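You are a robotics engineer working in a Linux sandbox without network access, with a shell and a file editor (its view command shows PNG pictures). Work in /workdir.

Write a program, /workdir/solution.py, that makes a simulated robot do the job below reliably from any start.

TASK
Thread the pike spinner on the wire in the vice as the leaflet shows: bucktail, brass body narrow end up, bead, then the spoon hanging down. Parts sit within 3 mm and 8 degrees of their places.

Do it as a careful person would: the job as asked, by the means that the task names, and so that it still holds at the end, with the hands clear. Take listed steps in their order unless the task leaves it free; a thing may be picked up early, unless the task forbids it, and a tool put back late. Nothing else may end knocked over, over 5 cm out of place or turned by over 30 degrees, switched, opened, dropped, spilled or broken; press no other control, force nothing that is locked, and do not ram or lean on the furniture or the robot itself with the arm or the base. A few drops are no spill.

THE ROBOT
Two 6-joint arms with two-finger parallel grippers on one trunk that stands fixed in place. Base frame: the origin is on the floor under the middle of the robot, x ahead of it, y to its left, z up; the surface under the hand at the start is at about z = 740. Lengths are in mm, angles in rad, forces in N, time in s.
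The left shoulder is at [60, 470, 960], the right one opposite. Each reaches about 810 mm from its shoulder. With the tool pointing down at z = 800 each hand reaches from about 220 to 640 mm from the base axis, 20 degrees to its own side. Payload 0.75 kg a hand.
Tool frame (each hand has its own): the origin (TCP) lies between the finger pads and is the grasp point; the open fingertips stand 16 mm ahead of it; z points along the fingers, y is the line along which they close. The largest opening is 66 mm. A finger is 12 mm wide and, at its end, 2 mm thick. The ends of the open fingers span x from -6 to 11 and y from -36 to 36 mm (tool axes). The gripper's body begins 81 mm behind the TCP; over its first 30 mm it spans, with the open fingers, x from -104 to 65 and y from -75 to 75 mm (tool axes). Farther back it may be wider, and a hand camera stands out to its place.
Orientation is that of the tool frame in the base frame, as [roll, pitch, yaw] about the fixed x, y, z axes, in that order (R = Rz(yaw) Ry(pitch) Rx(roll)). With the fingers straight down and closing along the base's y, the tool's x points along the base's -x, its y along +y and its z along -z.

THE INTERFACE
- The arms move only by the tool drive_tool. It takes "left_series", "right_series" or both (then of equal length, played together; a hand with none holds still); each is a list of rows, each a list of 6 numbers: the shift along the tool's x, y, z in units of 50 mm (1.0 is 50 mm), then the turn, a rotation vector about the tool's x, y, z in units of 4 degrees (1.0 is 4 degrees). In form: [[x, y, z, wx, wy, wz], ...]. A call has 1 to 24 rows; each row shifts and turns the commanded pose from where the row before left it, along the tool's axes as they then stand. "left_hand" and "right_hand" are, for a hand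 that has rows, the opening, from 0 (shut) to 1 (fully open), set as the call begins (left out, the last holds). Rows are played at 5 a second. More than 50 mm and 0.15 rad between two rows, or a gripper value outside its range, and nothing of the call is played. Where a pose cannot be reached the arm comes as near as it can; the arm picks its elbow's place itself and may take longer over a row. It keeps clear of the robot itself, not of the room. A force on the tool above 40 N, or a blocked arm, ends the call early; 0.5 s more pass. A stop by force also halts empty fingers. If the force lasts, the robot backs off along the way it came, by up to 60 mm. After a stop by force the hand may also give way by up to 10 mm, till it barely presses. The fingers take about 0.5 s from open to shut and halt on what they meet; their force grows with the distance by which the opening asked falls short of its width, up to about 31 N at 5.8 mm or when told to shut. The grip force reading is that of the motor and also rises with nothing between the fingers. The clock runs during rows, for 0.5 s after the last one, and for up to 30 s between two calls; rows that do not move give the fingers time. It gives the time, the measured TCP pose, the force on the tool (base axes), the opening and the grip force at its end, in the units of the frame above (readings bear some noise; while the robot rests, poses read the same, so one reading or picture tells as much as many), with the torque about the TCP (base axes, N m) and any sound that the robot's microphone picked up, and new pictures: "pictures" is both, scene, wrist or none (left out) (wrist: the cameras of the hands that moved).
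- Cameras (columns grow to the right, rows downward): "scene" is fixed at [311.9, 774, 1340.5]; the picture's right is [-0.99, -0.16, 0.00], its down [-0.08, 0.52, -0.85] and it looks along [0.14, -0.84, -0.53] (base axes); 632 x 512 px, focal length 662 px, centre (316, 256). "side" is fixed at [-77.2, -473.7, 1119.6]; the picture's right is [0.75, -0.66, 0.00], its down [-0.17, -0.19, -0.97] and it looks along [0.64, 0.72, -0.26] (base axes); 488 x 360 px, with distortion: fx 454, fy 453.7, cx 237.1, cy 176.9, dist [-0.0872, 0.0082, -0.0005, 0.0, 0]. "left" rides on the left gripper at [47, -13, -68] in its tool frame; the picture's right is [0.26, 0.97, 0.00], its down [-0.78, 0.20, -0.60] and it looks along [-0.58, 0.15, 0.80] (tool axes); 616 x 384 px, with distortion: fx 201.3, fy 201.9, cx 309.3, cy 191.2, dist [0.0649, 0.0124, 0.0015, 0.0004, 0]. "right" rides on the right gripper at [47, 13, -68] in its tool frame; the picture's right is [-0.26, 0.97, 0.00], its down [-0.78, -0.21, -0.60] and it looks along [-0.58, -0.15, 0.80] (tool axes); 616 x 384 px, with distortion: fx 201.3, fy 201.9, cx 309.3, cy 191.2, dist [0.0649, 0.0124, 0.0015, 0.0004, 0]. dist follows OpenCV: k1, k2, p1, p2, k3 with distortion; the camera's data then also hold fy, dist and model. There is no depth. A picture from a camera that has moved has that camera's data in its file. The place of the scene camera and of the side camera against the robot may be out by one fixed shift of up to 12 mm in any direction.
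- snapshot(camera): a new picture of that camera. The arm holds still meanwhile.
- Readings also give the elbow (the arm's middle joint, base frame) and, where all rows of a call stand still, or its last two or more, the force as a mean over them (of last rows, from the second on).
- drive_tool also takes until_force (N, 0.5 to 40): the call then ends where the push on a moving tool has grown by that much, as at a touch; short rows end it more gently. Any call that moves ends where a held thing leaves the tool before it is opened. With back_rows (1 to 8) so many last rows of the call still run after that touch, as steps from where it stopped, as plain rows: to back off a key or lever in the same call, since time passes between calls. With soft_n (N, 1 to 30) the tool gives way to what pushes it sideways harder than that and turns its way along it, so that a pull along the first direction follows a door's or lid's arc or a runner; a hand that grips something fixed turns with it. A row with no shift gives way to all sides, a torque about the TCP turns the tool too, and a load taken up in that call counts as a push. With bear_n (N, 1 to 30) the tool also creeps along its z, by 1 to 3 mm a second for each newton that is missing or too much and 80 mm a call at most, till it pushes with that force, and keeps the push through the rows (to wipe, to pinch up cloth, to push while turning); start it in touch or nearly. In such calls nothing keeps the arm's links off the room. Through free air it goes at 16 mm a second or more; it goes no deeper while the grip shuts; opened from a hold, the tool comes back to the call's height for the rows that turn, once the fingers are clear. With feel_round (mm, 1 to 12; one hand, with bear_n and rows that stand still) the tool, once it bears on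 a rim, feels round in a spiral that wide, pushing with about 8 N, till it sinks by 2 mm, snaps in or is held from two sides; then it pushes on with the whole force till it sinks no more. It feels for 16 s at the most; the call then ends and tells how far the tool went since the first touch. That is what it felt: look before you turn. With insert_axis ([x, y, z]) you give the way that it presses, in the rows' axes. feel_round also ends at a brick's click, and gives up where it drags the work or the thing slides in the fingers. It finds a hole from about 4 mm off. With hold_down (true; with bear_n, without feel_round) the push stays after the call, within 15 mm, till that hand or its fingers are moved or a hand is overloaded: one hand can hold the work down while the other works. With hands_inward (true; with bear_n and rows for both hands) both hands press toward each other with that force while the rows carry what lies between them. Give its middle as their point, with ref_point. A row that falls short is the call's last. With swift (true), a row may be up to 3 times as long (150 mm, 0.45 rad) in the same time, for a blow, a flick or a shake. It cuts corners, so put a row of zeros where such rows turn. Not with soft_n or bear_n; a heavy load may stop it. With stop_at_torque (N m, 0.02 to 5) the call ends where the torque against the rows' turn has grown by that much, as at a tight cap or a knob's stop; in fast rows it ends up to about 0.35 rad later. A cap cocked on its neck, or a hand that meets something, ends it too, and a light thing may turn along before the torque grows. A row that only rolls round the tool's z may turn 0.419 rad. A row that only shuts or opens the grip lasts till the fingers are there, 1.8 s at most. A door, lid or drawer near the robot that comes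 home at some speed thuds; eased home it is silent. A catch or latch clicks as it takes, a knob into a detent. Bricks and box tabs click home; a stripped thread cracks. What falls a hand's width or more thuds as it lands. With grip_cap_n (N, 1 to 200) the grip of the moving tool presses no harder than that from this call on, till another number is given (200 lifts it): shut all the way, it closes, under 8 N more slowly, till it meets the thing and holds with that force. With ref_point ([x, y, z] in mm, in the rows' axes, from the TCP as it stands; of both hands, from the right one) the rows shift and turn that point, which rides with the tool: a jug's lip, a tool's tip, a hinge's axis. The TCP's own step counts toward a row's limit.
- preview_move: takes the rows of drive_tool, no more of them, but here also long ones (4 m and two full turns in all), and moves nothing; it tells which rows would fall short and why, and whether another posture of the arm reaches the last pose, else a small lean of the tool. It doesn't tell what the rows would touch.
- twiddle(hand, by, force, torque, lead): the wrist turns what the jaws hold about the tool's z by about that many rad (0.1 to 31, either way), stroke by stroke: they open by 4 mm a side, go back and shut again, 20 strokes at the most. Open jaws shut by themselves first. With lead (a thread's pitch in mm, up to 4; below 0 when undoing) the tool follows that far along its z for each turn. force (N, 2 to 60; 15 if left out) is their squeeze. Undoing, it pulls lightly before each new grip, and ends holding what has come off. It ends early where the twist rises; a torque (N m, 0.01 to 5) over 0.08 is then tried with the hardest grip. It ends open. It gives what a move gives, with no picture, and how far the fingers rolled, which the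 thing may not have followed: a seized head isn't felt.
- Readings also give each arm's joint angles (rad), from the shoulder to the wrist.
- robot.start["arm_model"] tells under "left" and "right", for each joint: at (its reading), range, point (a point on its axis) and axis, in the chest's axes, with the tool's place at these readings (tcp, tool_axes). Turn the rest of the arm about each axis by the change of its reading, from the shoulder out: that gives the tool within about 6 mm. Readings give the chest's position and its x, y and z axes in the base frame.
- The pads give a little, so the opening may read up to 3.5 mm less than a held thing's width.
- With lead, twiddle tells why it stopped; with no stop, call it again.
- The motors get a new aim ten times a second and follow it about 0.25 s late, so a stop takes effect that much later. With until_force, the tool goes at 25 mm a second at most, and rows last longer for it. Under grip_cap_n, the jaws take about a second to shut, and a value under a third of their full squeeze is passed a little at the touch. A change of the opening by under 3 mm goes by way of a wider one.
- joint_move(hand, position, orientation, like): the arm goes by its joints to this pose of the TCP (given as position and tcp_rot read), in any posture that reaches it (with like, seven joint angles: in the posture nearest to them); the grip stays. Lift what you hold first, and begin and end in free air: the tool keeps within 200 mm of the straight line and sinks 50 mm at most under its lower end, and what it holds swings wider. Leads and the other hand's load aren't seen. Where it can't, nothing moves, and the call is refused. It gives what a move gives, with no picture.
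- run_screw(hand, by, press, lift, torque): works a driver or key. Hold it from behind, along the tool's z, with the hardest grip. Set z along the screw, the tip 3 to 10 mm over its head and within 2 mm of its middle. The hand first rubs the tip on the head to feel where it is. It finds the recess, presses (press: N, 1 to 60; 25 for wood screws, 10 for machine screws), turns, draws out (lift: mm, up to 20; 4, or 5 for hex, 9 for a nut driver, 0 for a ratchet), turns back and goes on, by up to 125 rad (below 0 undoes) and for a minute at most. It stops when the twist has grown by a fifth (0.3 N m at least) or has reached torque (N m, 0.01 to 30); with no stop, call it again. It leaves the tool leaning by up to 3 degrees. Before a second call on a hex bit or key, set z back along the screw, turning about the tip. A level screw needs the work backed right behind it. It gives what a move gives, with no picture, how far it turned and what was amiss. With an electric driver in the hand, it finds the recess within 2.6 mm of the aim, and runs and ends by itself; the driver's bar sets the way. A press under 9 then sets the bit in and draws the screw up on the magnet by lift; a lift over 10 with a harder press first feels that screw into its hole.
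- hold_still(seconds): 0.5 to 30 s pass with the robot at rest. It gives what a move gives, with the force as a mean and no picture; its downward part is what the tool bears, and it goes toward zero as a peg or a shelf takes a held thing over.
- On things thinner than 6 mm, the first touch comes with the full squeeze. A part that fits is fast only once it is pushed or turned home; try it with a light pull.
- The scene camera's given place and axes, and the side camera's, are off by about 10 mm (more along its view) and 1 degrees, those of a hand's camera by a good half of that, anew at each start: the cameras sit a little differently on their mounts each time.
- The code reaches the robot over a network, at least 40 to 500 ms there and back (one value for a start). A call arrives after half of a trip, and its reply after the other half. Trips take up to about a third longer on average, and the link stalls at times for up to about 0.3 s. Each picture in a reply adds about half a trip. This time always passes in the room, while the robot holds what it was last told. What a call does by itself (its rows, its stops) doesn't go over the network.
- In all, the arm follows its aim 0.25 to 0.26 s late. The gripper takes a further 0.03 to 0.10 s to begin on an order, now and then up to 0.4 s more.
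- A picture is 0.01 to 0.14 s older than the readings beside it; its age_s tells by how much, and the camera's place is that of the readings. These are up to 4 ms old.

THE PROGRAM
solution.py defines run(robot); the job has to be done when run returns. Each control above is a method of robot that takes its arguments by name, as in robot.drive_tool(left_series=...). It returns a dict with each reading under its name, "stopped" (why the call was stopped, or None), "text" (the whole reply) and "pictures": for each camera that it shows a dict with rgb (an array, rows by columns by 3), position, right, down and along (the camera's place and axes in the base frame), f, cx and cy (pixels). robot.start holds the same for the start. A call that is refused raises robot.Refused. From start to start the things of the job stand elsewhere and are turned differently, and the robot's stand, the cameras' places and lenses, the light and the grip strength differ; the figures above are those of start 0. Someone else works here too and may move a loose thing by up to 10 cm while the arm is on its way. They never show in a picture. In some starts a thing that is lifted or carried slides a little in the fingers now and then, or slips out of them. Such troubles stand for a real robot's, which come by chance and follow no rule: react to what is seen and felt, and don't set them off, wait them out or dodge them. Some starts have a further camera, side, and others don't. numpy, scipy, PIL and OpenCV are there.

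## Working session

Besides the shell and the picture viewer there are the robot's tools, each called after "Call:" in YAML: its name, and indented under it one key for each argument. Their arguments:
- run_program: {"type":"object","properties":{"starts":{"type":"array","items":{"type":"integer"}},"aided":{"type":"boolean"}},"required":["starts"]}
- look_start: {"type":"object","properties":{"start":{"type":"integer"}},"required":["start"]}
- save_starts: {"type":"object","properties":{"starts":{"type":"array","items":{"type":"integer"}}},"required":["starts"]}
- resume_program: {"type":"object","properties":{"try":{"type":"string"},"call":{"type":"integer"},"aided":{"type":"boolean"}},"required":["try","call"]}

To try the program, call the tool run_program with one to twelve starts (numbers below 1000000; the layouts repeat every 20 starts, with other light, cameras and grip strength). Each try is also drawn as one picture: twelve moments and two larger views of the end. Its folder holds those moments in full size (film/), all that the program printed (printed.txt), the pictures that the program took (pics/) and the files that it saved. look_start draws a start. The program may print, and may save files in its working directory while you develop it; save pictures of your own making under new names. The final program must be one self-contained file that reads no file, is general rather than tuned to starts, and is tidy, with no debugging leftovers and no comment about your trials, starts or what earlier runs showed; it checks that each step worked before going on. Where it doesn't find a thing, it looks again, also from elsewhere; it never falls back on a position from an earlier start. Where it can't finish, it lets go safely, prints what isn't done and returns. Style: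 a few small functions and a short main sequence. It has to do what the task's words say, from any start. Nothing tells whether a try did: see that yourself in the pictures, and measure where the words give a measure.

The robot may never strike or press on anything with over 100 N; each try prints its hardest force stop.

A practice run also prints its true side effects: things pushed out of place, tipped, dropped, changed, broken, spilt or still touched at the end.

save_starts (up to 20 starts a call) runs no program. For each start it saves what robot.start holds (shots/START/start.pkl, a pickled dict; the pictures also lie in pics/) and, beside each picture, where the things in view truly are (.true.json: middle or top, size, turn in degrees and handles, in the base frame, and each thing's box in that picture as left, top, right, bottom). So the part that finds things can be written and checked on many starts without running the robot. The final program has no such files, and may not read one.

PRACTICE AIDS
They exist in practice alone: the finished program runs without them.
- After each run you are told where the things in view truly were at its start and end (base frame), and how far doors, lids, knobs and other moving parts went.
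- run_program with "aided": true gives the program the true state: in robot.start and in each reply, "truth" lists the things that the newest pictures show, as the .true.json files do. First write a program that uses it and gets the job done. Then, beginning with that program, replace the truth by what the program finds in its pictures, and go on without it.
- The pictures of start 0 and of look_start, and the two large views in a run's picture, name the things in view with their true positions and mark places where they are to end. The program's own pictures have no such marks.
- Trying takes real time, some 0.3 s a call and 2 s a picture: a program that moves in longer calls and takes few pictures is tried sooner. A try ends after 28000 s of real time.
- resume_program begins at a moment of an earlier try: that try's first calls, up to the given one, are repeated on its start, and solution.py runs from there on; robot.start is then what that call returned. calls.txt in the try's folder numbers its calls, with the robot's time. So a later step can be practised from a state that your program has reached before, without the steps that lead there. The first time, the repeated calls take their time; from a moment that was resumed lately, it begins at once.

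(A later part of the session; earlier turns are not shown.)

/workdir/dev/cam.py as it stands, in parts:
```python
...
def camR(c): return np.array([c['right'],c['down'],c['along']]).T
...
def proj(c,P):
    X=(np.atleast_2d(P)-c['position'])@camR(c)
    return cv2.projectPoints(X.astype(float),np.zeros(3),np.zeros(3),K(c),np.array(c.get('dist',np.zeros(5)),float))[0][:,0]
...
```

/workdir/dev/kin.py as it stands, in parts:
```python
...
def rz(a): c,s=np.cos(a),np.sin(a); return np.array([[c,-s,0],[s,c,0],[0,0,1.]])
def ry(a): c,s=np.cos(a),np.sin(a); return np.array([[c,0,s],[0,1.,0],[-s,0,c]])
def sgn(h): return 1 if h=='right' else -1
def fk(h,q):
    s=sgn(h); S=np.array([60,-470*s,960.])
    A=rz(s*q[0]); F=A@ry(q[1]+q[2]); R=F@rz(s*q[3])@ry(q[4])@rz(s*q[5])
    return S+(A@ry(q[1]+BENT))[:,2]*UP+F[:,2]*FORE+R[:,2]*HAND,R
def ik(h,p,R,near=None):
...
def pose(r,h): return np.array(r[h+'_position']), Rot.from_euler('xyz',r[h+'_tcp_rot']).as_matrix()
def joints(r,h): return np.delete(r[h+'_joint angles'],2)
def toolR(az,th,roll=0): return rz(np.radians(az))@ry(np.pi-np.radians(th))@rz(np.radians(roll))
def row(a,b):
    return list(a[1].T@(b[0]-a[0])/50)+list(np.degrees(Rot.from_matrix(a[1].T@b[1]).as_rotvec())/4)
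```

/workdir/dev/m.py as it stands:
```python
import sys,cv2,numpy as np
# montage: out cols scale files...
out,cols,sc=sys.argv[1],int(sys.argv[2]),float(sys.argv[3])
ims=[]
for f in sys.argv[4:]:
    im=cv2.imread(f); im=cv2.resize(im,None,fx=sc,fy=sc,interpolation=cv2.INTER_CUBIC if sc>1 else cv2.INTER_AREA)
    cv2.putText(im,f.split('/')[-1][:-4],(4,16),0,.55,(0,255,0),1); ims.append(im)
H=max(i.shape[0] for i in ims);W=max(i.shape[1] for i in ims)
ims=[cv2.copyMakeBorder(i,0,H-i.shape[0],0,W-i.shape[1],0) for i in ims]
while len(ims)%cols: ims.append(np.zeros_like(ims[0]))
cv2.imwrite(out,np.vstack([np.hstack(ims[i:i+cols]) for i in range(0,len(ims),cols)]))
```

View /workdir/v/a.png

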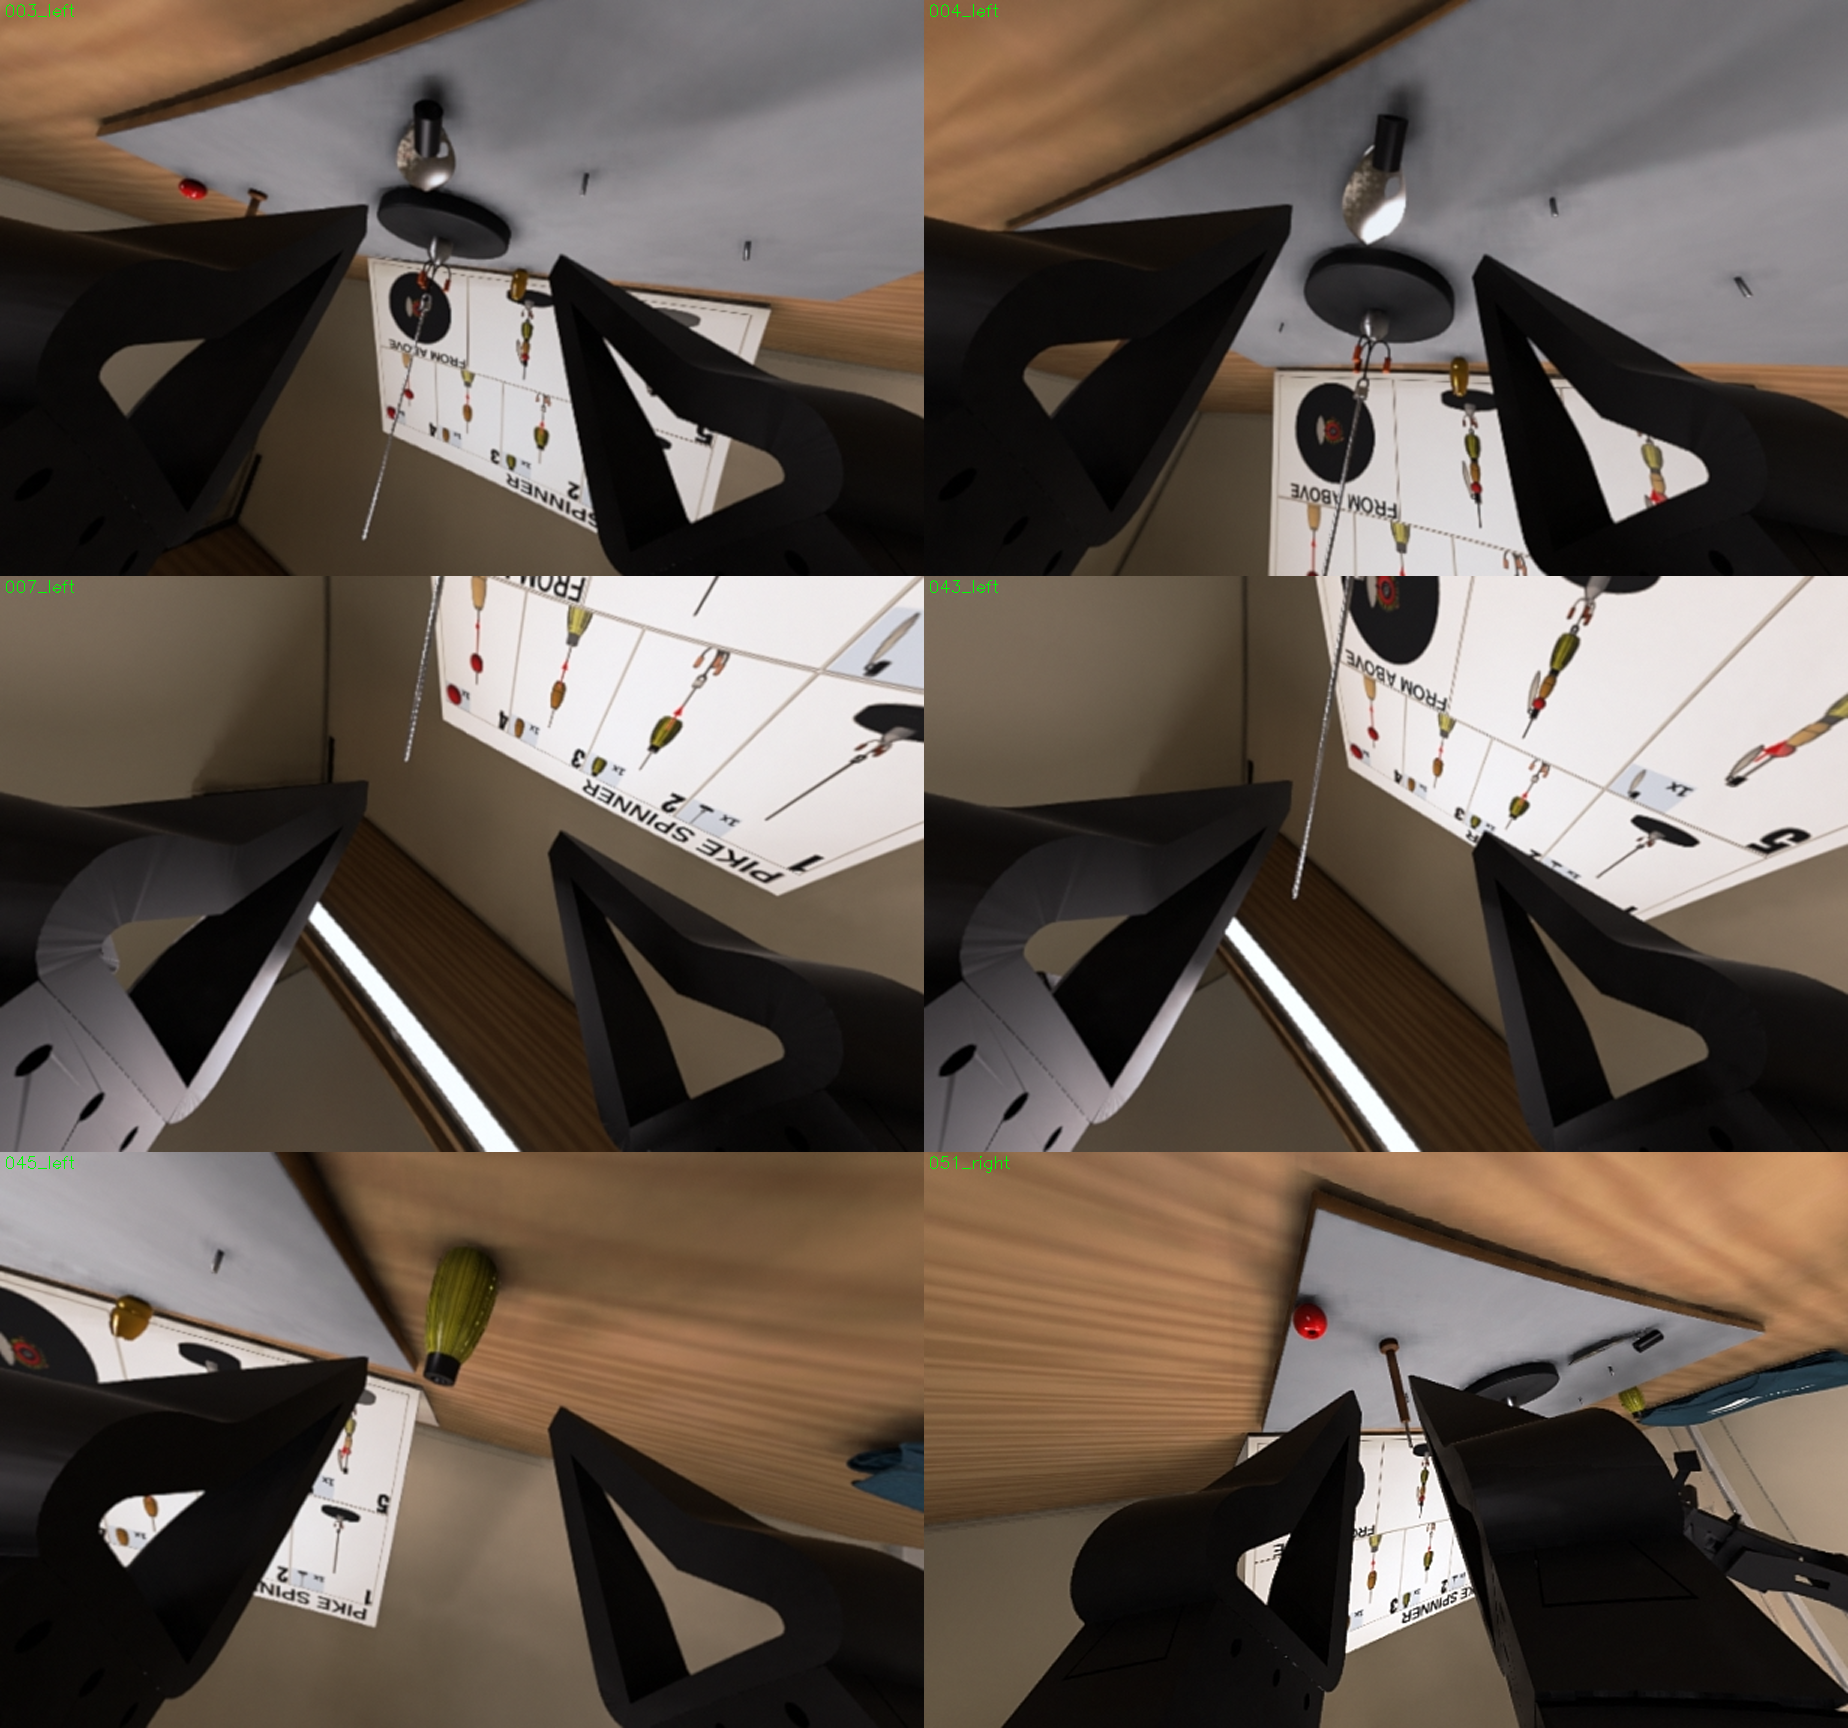

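```bash
cd /workdir; python3 -c "
import sys; sys.path.insert(0,'dev')
from kin import *; from cam import *
import pickle,json
np.set_printoptions(precision=0)
ims={'left':[],'right':[]}
for s in range(20):
    d=pickle.load(open(f'shots/{s}/start.pkl','rb'))
    line=[]
    for cn,c in d['pictures'].items():
        o=[]
        for t in json.load(open(f'shots/{s}/pics/000_{cn}.true.json'))['things']:
            if t['name'] in('red bead','brass spinner body','yellow bucktail') and 'box' in t:
                b=t['box']; uv=[(b[0]+b[2])/2,(b[1]+b[3])/2]
                r=ray(c,uv)[0]; P=c['position']+r*(t['centre'][2]-c['position'][2])/r[2]
                o.append((P-t['centre'])[:2])
        if o: line.append(f'{cn} {np.mean(o,0)}')
        if cn in ims:
            p,R=pose(d,cn)
            if s<2: print('    cam in tool',(R.T@(c['position']-p)).round(1).tolist(),(R.T@camR(c)).T.round(3).tolist())
            im=c['rgb'][...,::-1].copy()
            for y in(-33,33):
                for x in(-6,11):
                    u=proj(c,p+R@[x,y,16])[0]; cv2.circle(im,tuple(int(v) for v in u),1,(0,255,0),-1)
            ims[cn].append(im[115:215,210:410])
    print(s,*line)
cv2.imwrite('v/a.png',cv2.resize(np.vstack([np.hstack(ims[h][i*4:i*4+4]) for h in ims for i in range(3)]),None,fx=1.8,fy=1.8))
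"
```

```text
    cam in tool [46.7, 12.6, -68.5] [[-0.255, 0.967, -0.001], [-0.776, -0.205, -0.596], [-0.577, -0.152, 0.803]]
    cam in tool [48.2, -12.3, -68.2] [[0.257, 0.967, -0.002], [-0.776, 0.205, -0.597], [-0.577, 0.154, 0.802]]
0 scene [-12.  38.] right [ 23. -44.] left [9. 6.] side [28. 26.]
    cam in tool [47.8, 13.0, -68.2] [[-0.257, 0.966, -0.001], [-0.776, -0.207, -0.595], [-0.575, -0.153, 0.803]]
    cam in tool [47.5, -13.2, -67.8] [[0.255, 0.967, -0.0], [-0.778, 0.205, -0.595], [-0.575, 0.152, 0.804]]
1 scene [ 2. -9.] right [-12.  22.] left [-23.   5.] side [-6. -9.]
2 scene [ 16. -20.] right [-3.  3.] left [-8.  6.] side [-6. 12.]
3 scene [11.  3.] right [-28.   6.] left [-27. -22.] side [ 3. 11.]
4 scene [-19.  10.] right [ -7. -37.] left [ 3. 18.] side [  1. -21.]
5 scene [22. -0.] right [ 7. -7.] left [  7. -16.] side [-7.  8.]
6 scene [  1. -11.] right [-0. -7.] left [-1. 17.] side [14. -1.]
7 scene [12.  2.] right [ 22. -31.] left [ 1. 17.] side [  8. -35.]
8 scene [11. 21.] right [ 13. -11.] left [-11.  11.] side [-7. -0.]
9 scene [-13.  11.] right [11.  9.] left [ -6. -19.] side [-17.  35.]
10 scene [-36.   6.] right [-9.  1.] left [ 1. 24.] side [-25.   0.]
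11 scene [-13.  27.] right [-9.  3.] left [-9.  9.] side [ 1. -1.]
12 scene [-16. -23.] right [-12.  -7.] left [11.  9.] side [-11.  -2.]
13 scene [ 2. -2.] right [3. 0.] left [-22. -10.] side [-4.  7.]
14 scene [13. -7.] right [31. -7.] left [ -3. -29.] side [21. 10.]
15 scene [17.  3.] right [-10.  17.] left [-4.  1.] side [14.  0.]
16 scene [-13.   3.] right [ 16. -19.] left [-28.  -5.] side [ 16. -18.]
17 scene [15.  7.] right [ 2. -9.] left [ 0. 12.] side [ 6. -1.]
18 scene [16. 18.] right [ 9. -3.] left [ -9. -39.] side [-6. 16.]
19 scene [ 1. 11.] right [-3. 20.] left [10. -9.] side [17. -0.]
```

View /workdir/v/a.png

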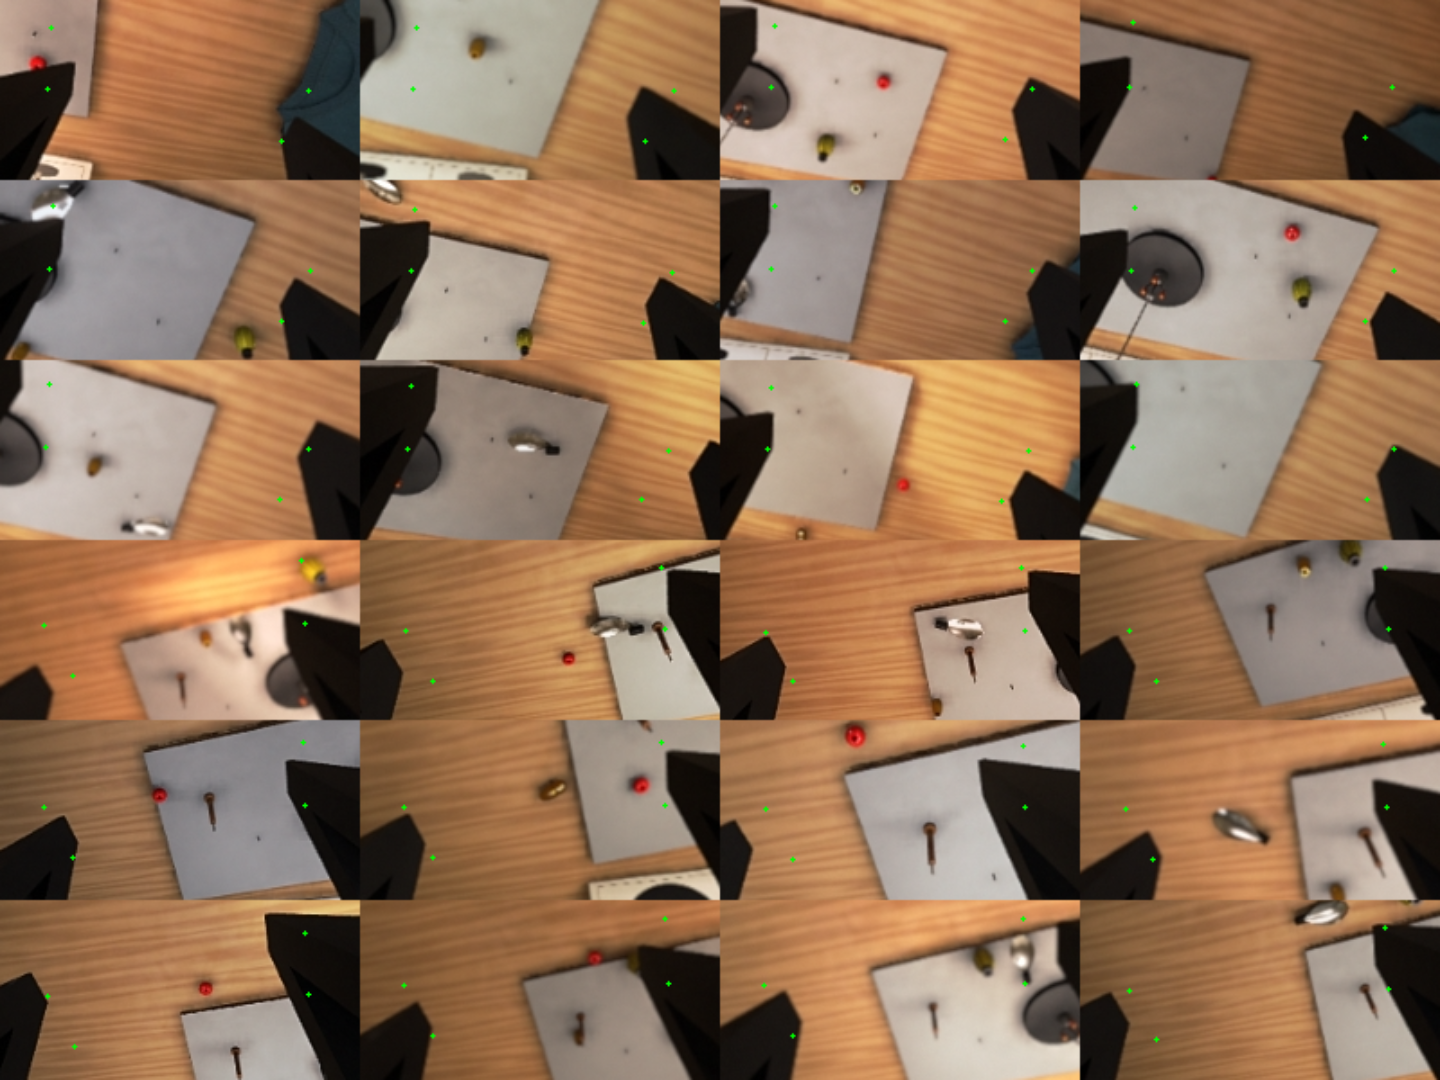

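```bash
cd /workdir; cat > solution.py <<'EOF'
import sys; sys.path.insert(0,'/workdir/dev')
from kin import *
import pickle
def run(robot):
    h='left'; log=[]
    p,R=np.array([490,80,1000.]),toolR(-42,45)
    q0=ik(h,p,R)
    r=robot.joint_move(hand=h,position=list(p),orientation=list(Rot.from_matrix(R).as_euler('xyz')),like=list(np.insert(q0,2,0)))
    c=[q0.copy()]
    def go(qs,tag):
        rows=[]
        for q in qs: rows.append(row(fk(h,c[0]),fk(h,q))); c[0]=q.copy()
        r=robot.drive_tool(left_series=rows)
        log.append((tag,c[0].copy(),joints(r,h),pose(r,h),r[h+'_ft_force'],r['time']))
        return r
    n=22
    go([q0+.02*np.array([.6,1,-1,0,1,0])*(1-i/n)*(-1)**i for i in range(n)]+[q0],'d')
    for j,st,n in((0,.001,14),(1,.003,12),(2,.002,12),(4,.003,10)):
        e=np.eye(6)[j]
        for x in np.r_[np.arange(1,n+1),np.arange(n-1,-n-1,-1),np.arange(-n+1,1)]*st: go([q0+e*x],j)
    pickle.dump((q0,log),open('log.pkl','wb'))
EOF
cat > dev/plot.py <<'EOF'
import numpy as np,cv2
COL=[(255,0,0),(0,160,0),(0,0,255),(200,160,0),(200,0,200),(0,160,200),(0,0,0),(120,120,120)]
def plot(series,W=1400,H=300,title='',yl=None):
    im=np.full((H,W,3),255,np.uint8); a=np.concatenate([np.ravel(s) for s in series]); lo,hi=yl or (a.min(),a.max()+1e-9)
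    st=10**np.floor(np.log10((hi-lo)/2)); st*=1 if (hi-lo)/st<12 else 2
    Y=lambda v:int(H-10-(v-lo)/(hi-lo)*(H-20))
    for v in np.arange(np.ceil(lo/st)*st,hi,st): cv2.line(im,(0,Y(v)),(W,Y(v)),(220,)*3); cv2.putText(im,f'{v:.3g}',(0,Y(v)),0,.4,(0,0,0))
    for k,s in enumerate(series):
        pts=np.array([(30+i*(W-40)/max(1,len(s)-1),Y(v)) for i,v in enumerate(s)],np.int32)
        cv2.polylines(im,[pts],False,COL[k%8],1,cv2.LINE_AA)
        for p in pts: cv2.circle(im,tuple(int(v) for v in p),1,COL[k%8],-1)
    cv2.putText(im,title,(60,14),0,.5,(0,0,0)); return im
EOF
```

```text
(no output)
```

Call:
run_program:
  starts: [4]
  aided: true

```text
start 4: the program ran to its end; ended at 221 s after 194 calls; force stops 0; side effects: none; picture: runs/006_start4/film.png
truly, at the start (base frame, mm): yellow bucktail middle [532.0, 301.0, 760.0], turned 135.0 degrees; brass spinner body middle [621.0, 72.0, 764.0], turned 40.0 degrees; red bead middle [457.0, -153.0, 757.0], turned 59.0 degrees; spinner spoon middle [447.0, 88.0, 758.0], turned -71.0 degrees; spinner vice middle [520.0, 50.0, 846.0], turned -90.0 degrees; spinner board middle [520.0, 50.0, 779.0], turned -90.0 degrees; pike spinner leaflet middle [765.0, 32.0, 873.0], turned -95.0 degrees
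truly, at the end (base frame, mm): yellow bucktail middle [532.0, 301.0, 760.0], turned 135.0 degrees; brass spinner body middle [621.0, 72.0, 764.0], turned 40.0 degrees; red bead middle [457.0, -153.0, 757.0], turned 59.0 degrees; spinner spoon middle [447.0, 88.0, 758.0], turned -71.0 degrees; spinner vice middle [520.0, 50.0, 846.0], turned -90.0 degrees; spinner board middle [520.0, 50.0, 779.0], turned -90.0 degrees; pike spinner leaflet middle [765.0, 32.0, 873.0], turned -95.0 degrees
```

```bash
cd /workdir; python3 -c "
import sys; sys.path.insert(0,'dev')
from kin import *; from plot import *
import pickle
q0,log=pickle.load(open('runs/006_start4/log.pkl','rb'))
C=np.array([l[1]-q0 for l in log])*1000; Q=np.array([l[2]-log[0][2] for l in log])*1000
Qi=np.array([ik('left',*l[3]) for l in log]);Qi=(Qi-Qi[0])*1000
P=np.array([l[3][0]-log[0][3][0] for l in log])@rz(np.radians(-42))
cv2.imwrite('v/a.png',np.vstack([plot([C[:,j],Q[:,j],Qi[:,j]],H=200,title=f'joint {j} cmd blue, read green, from pose red') for j in range(6)]+[plot(list(P.T),title='radial, lateral, z')]))
"
```

```text
(no output)
```

View /workdir/v/a.png

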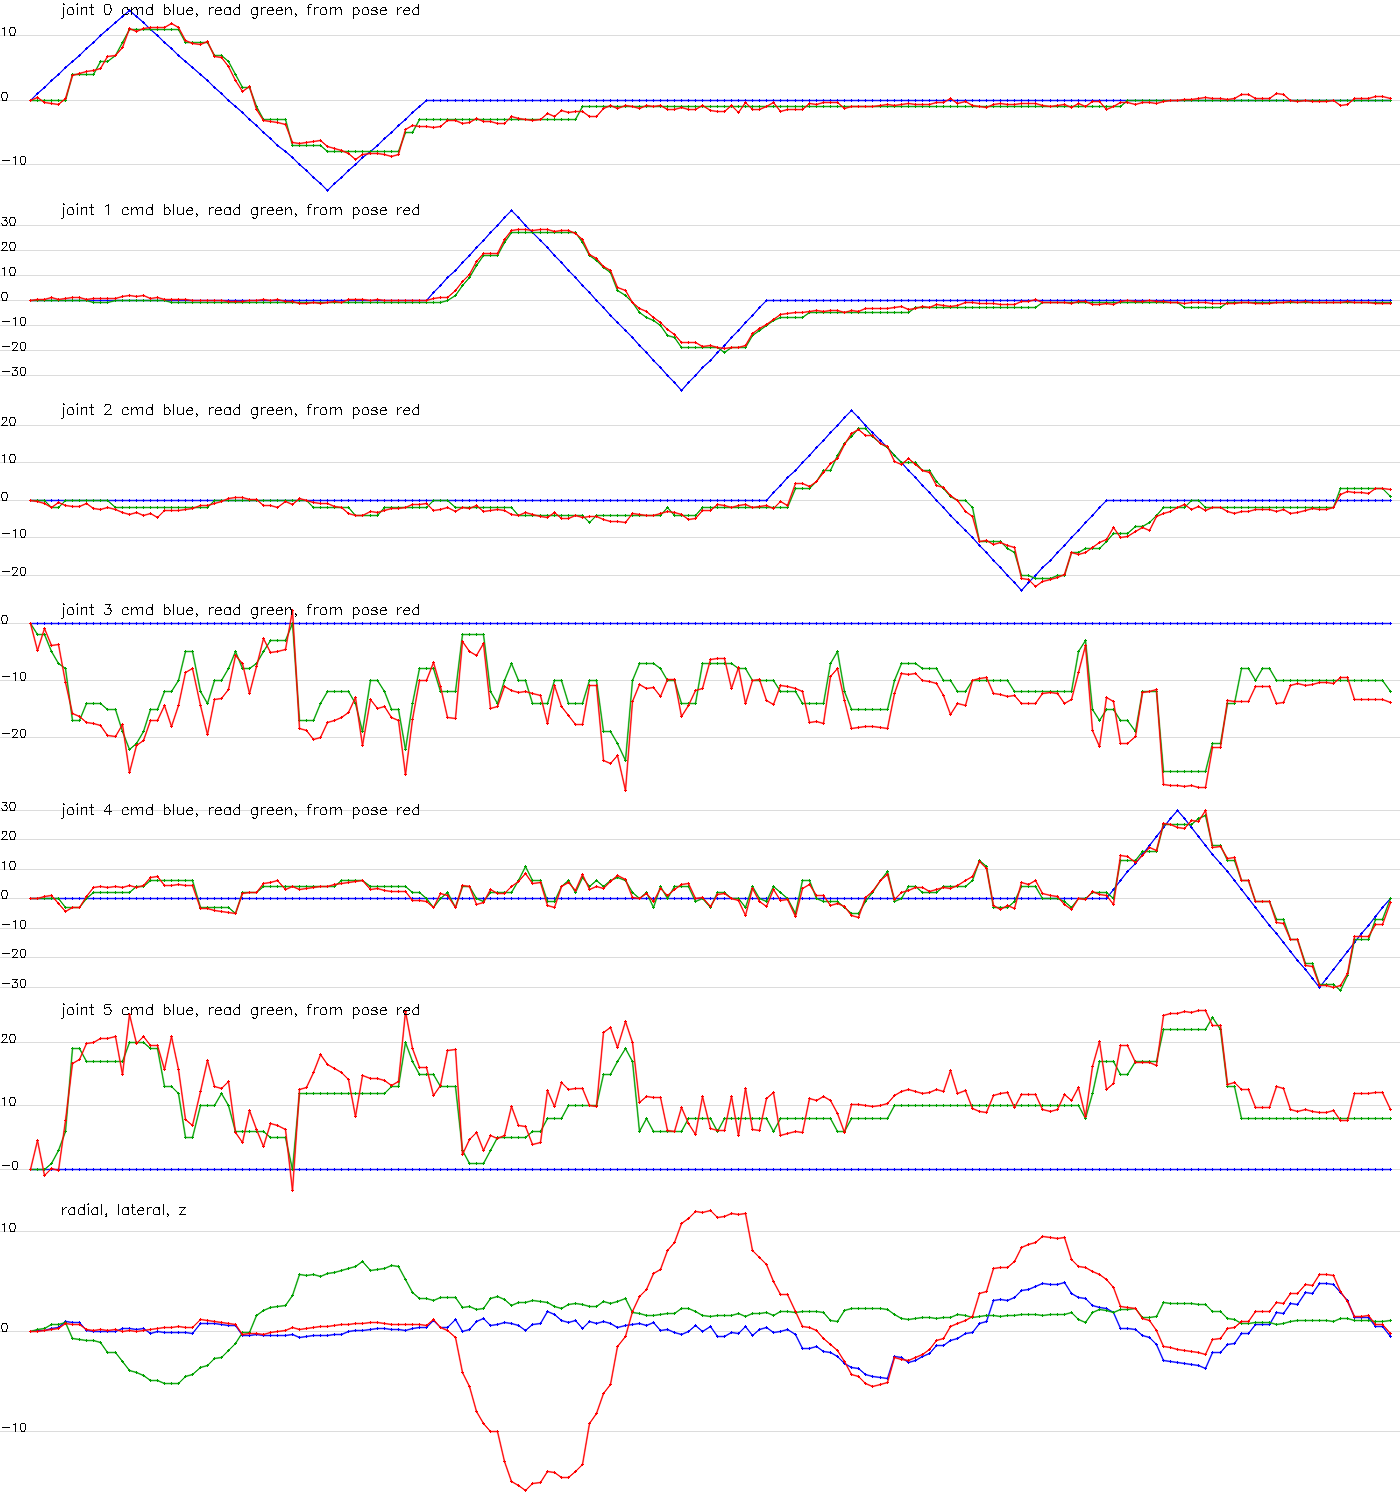

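```bash
cd /workdir; cat > dev/ex.py <<'EOF'
from kin import *
import pickle
CAMP={'left':np.array([47.5,-12.7,-68.2]),'right':np.array([47.5,12.7,-68.2])}
def shoulder(h): return np.array([60,-470*sgn(h),960.])
def azto(h,p): d=np.array(p)-shoulder(h); return np.degrees(np.arctan2(d[1],d[0]))
class X:
    def __init__(s,robot):
        s.robot=robot; s.r=robot.start; s.log=[]; s.truth={}
        s.note(s.r,'start')
        s.c={h:joints(s.r,h) for h in('left','right')}
    def note(s,r,tag=''):
        if 'time' in r: s.r=r
        for t in r.get('truth') or []: s.truth[t['name'].split()[-1]]=t
        if r.get('pictures'): s.log.append(dict(tag=tag,r={k:v for k,v in s.r.items() if k not in('pictures','arm_model')},pics=r['pictures'],truth=dict(s.truth)))
        if r.get('stopped'): print('STOP',tag,r['stopped'])
        return r
    def jm(s,h,p,R):
        q=ik(h,p,R)
        if q is None: print('unreachable',h,p); return
        s.c[h]=q
        return s.note(s.robot.joint_move(hand=h,position=[float(v) for v in p],orientation=list(Rot.from_matrix(R).as_euler('xyz')),like=list(np.insert(q,2,0))))
    def goq(s,h,q,step=25,tag='',**k):
        a,b=fk(h,s.c[h]),fk(h,q)
        n=int(max(1,np.ceil(np.linalg.norm(a[0]-b[0])/step),np.ceil(np.abs(q-s.c[h]).sum()/.12)))
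        P=[fk(h,s.c[h]+(q-s.c[h])*i/n) for i in range(n+1)]
        rows=[row(P[i],P[i+1]) for i in range(n)]
        s.c[h]=q
        while len(rows)>24: s.robot.drive_tool(**{h+'_series':rows[:24]}); rows=rows[24:]
        return s.note(s.robot.drive_tool(**{h+'_series':rows},**k),tag)
    def go(s,h,p,R,n=2,**k):
        q=ik(h,p,R,s.c[h])
        if q is None: print('unreachable',h,p); return
        s.goq(h,q-[0,.018,.008,0,.003,0],**k)
        for i in range(n-1):
            s.goq(h,s.c[h]+(q-joints(s.r,h))*1.0)
        return s.r
    def grip(s,h,v,**k): return s.note(s.robot.drive_tool(**{h+'_series':[[0]*6]*3,h+'_hand':v},**k),'grip')
    def snap(s,c,tag=''): return s.note(s.robot.snapshot(camera=c),tag)
    def save(s): pickle.dump(s.log,open('log.pkl','wb'))
EOF
cat > solution.py <<'EOF'
import sys; sys.path.insert(0,'/workdir/dev')
from ex import *
def run(robot):
    x=X(robot); V=np.array(x.truth['vice']['centre'])
    rng=np.random.default_rng(0)
    park={'left':(np.array([250,380,1050.]),toolR(-20,0)),'right':(np.array([250,-380,1050.]),toolR(20,0))}
    for h in park: x.jm(h,*park[h])
    x.snap('scene','park')
    for h in park:
        for g in(.66,.33,0,1): x.grip(h,g); x.snap(h,f'grip{g}')
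        n=0
        while n<12:
            p=np.array([rng.uniform(400,600),V[1]+rng.uniform(-250,250),rng.uniform(990,1080)])
            R=toolR(rng.uniform(-60,60),rng.uniform(-25,25),0)@ry(0)
            R=Rot.from_rotvec(rng.normal(0,.15,3)).as_matrix()@R
            c=p+R@CAMP[h]; d=R.T@(np.r_[V[:2],750]-c); d/=np.linalg.norm(d)
            q=ik(h,p,R)
            if q is None or not(.25<q[4]<2) or abs(q[3])>1.3 or q[2]<.4 or abs(d[1])>.35 or not -.3<d[0]<.05: continue
            n+=1; x.jm(h,p,R); x.note(robot.hold_still(seconds=.5)); x.snap(h,'cal')
        x.jm(h,*park[h])
    x.save()
EOF
```

```text
(no output)
```

Call:
run_program:
  starts: [4,0,9]
  aided: true

```text
start 4: the program ran to its end; ended at 120 s after 93 calls; force stops 0; side effects: none; picture: runs/007_start4/film.png
truly, at the start (base frame, mm): yellow bucktail middle [532.0, 301.0, 760.0], turned 135.0 degrees; brass spinner body middle [621.0, 72.0, 764.0], turned 40.0 degrees; red bead middle [457.0, -153.0, 757.0], turned 59.0 degrees; spinner spoon middle [447.0, 88.0, 758.0], turned -71.0 degrees; spinner vice middle [520.0, 50.0, 846.0], turned -90.0 degrees; spinner board middle [520.0, 50.0, 779.0], turned -90.0 degrees; pike spinner leaflet middle [765.0, 32.0, 873.0], turned -95.0 degrees
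truly, at the end (base frame, mm): yellow bucktail middle [532.0, 301.0, 760.0], turned 135.0 degrees; brass spinner body middle [621.0, 72.0, 764.0], turned 40.0 degrees; red bead middle [457.0, -153.0, 757.0], turned 59.0 degrees; spinner spoon middle [447.0, 88.0, 758.0], turned -71.0 degrees

start 0: the program ran to its end; ended at 95 s after 93 calls; force stops 0; side effects: none; picture: runs/007_start0/film.png
truly, at the start (base frame, mm): yellow bucktail middle [379.0, 71.0, 760.0], turned -82.0 degrees; brass spinner body middle [423.0, -58.0, 764.0], turned 108.0 degrees; red bead middle [569.0, 209.0, 757.0], turned 145.0 degrees; spinner spoon middle [436.0, -15.0, 758.0], turned 155.0 degrees; spinner vice middle [520.0, 50.0, 846.0], turned -90.0 degrees; spinner board middle [520.0, 50.0, 779.0], turned -90.0 degrees
truly, at the end (base frame, mm): yellow bucktail middle [379.0, 71.0, 760.0], turned -82.0 degrees; brass spinner body middle [423.0, -58.0, 764.0], turned 108.0 degrees; red bead middle [569.0, 209.0, 757.0], turned 145.0 degrees; spinner spoon middle [436.0, -15.0, 758.0], turned 155.0 degrees

start 9: the program ran to its end; ended at 125 s after 93 calls; force stops 0; side effects: none; picture: runs/007_start9/film.png
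truly, at the start (base frame, mm): yellow bucktail middle [414.0, -24.0, 770.0], turned -162.0 degrees; brass spinner body middle [498.0, -107.0, 764.0], turned -136.0 degrees; red bead middle [401.0, -69.0, 747.0], turned 80.0 degrees; spinner spoon middle [471.0, 191.0, 758.0], turned -125.0 degrees; spinner vice middle [520.0, 50.0, 846.0], turned -90.0 degrees; spinner board middle [520.0, 50.0, 779.0], turned -90.0 degrees
truly, at the end (base frame, mm): yellow bucktail middle [414.0, -24.0, 770.0], turned -162.0 degrees; brass spinner body middle [498.0, -107.0, 764.0], turned -136.0 degrees; spinner spoon middle [471.0, 191.0, 758.0], turned -125.0 degrees
```

```bash
cd /workdir; ls runs; p=runs/008_start0/pics; python3 dev/m.py v/a.png 4 0.75 $(ls $p/*.png | tail -n +5| head -20)
```

```text
002_start4
003_start4
004_start4
005_start4
006_start4
007_start0
007_start4
007_start9ls: cannot access 'runs/008_start0/pics/*.png': No such file or directory
Traceback (most recent call last):
  File "/workdir/dev/m.py", line 8, in <module>
    H=max(i.shape[0] for i in ims);W=max(i.shape[1] for i in ims)
ValueError: max() iterable argument is empty
```

View /workdir/v/a.png

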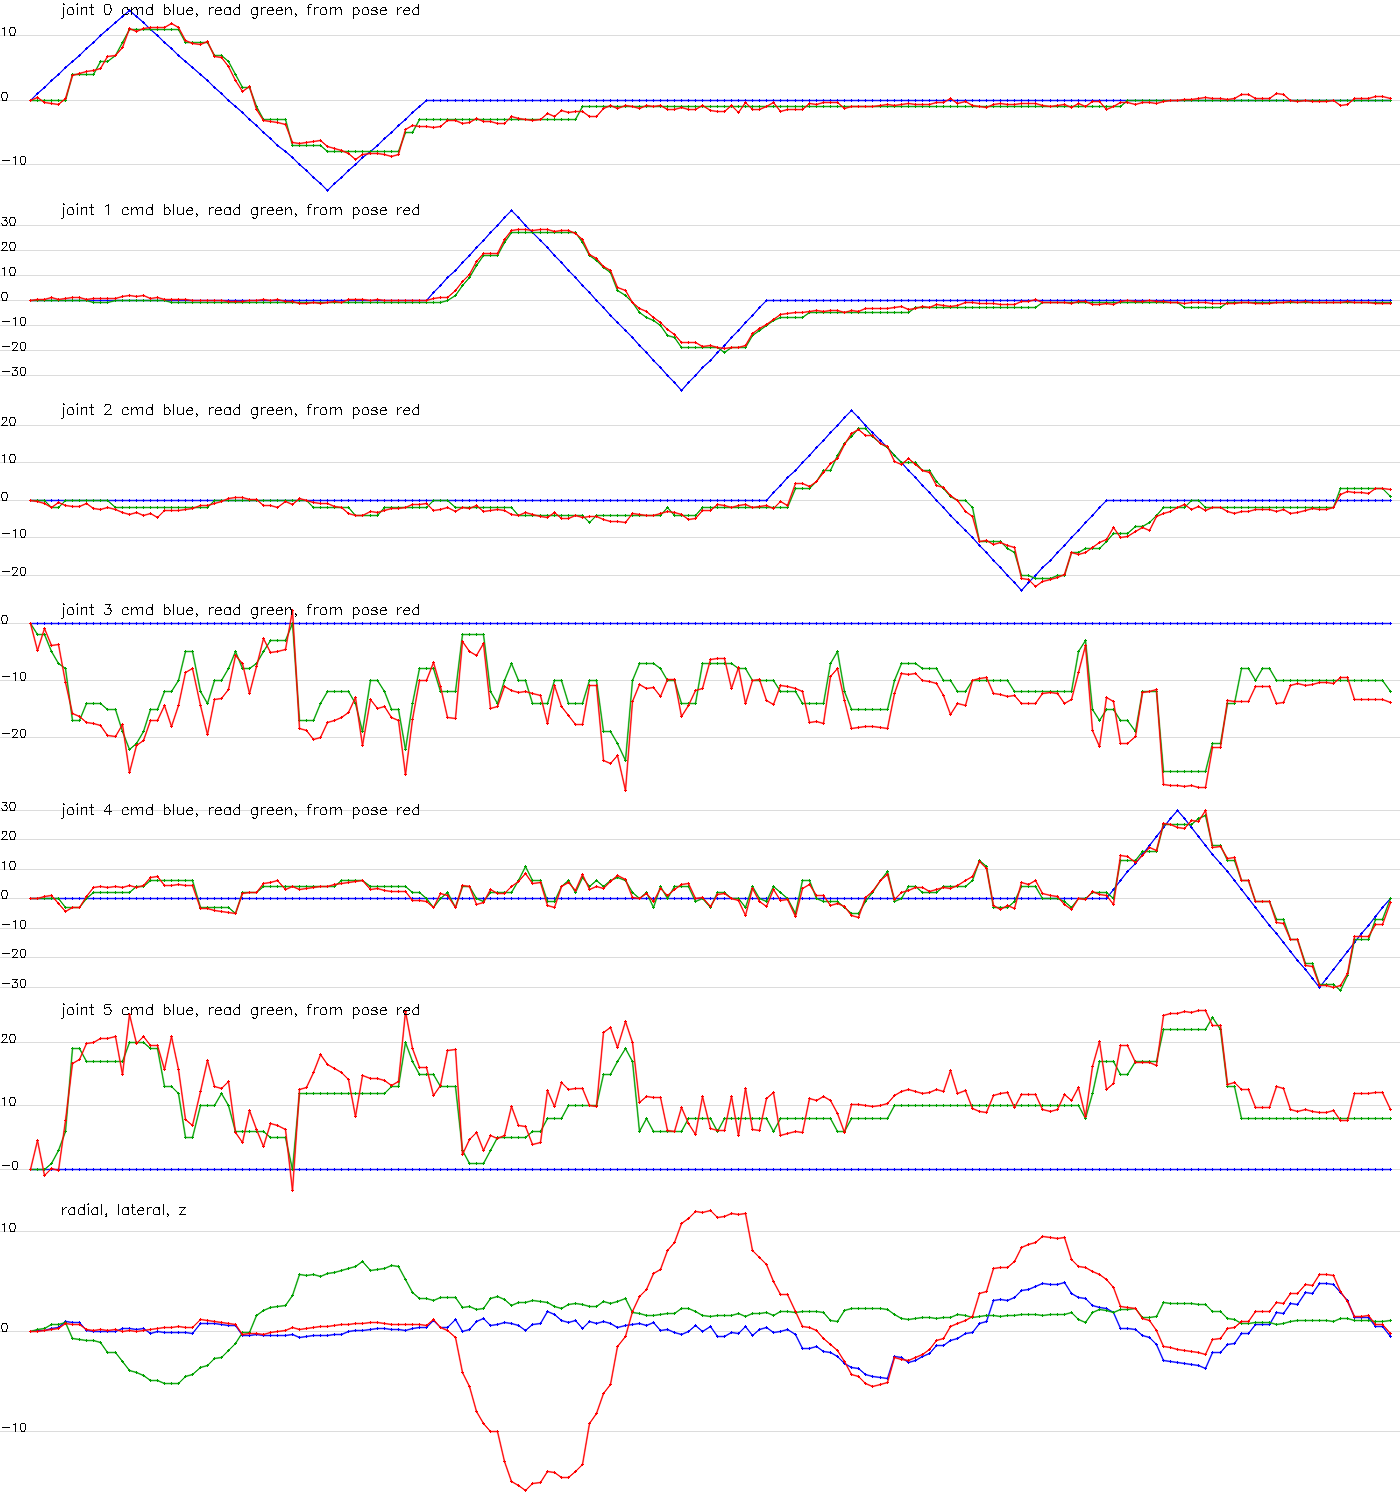

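```bash
cd /workdir; p=runs/007_start0/pics; python3 dev/m.py v/a.png 4 0.75 $(ls $p/*.png | tail -n +6| head -16)
```

```text
(no output)
```

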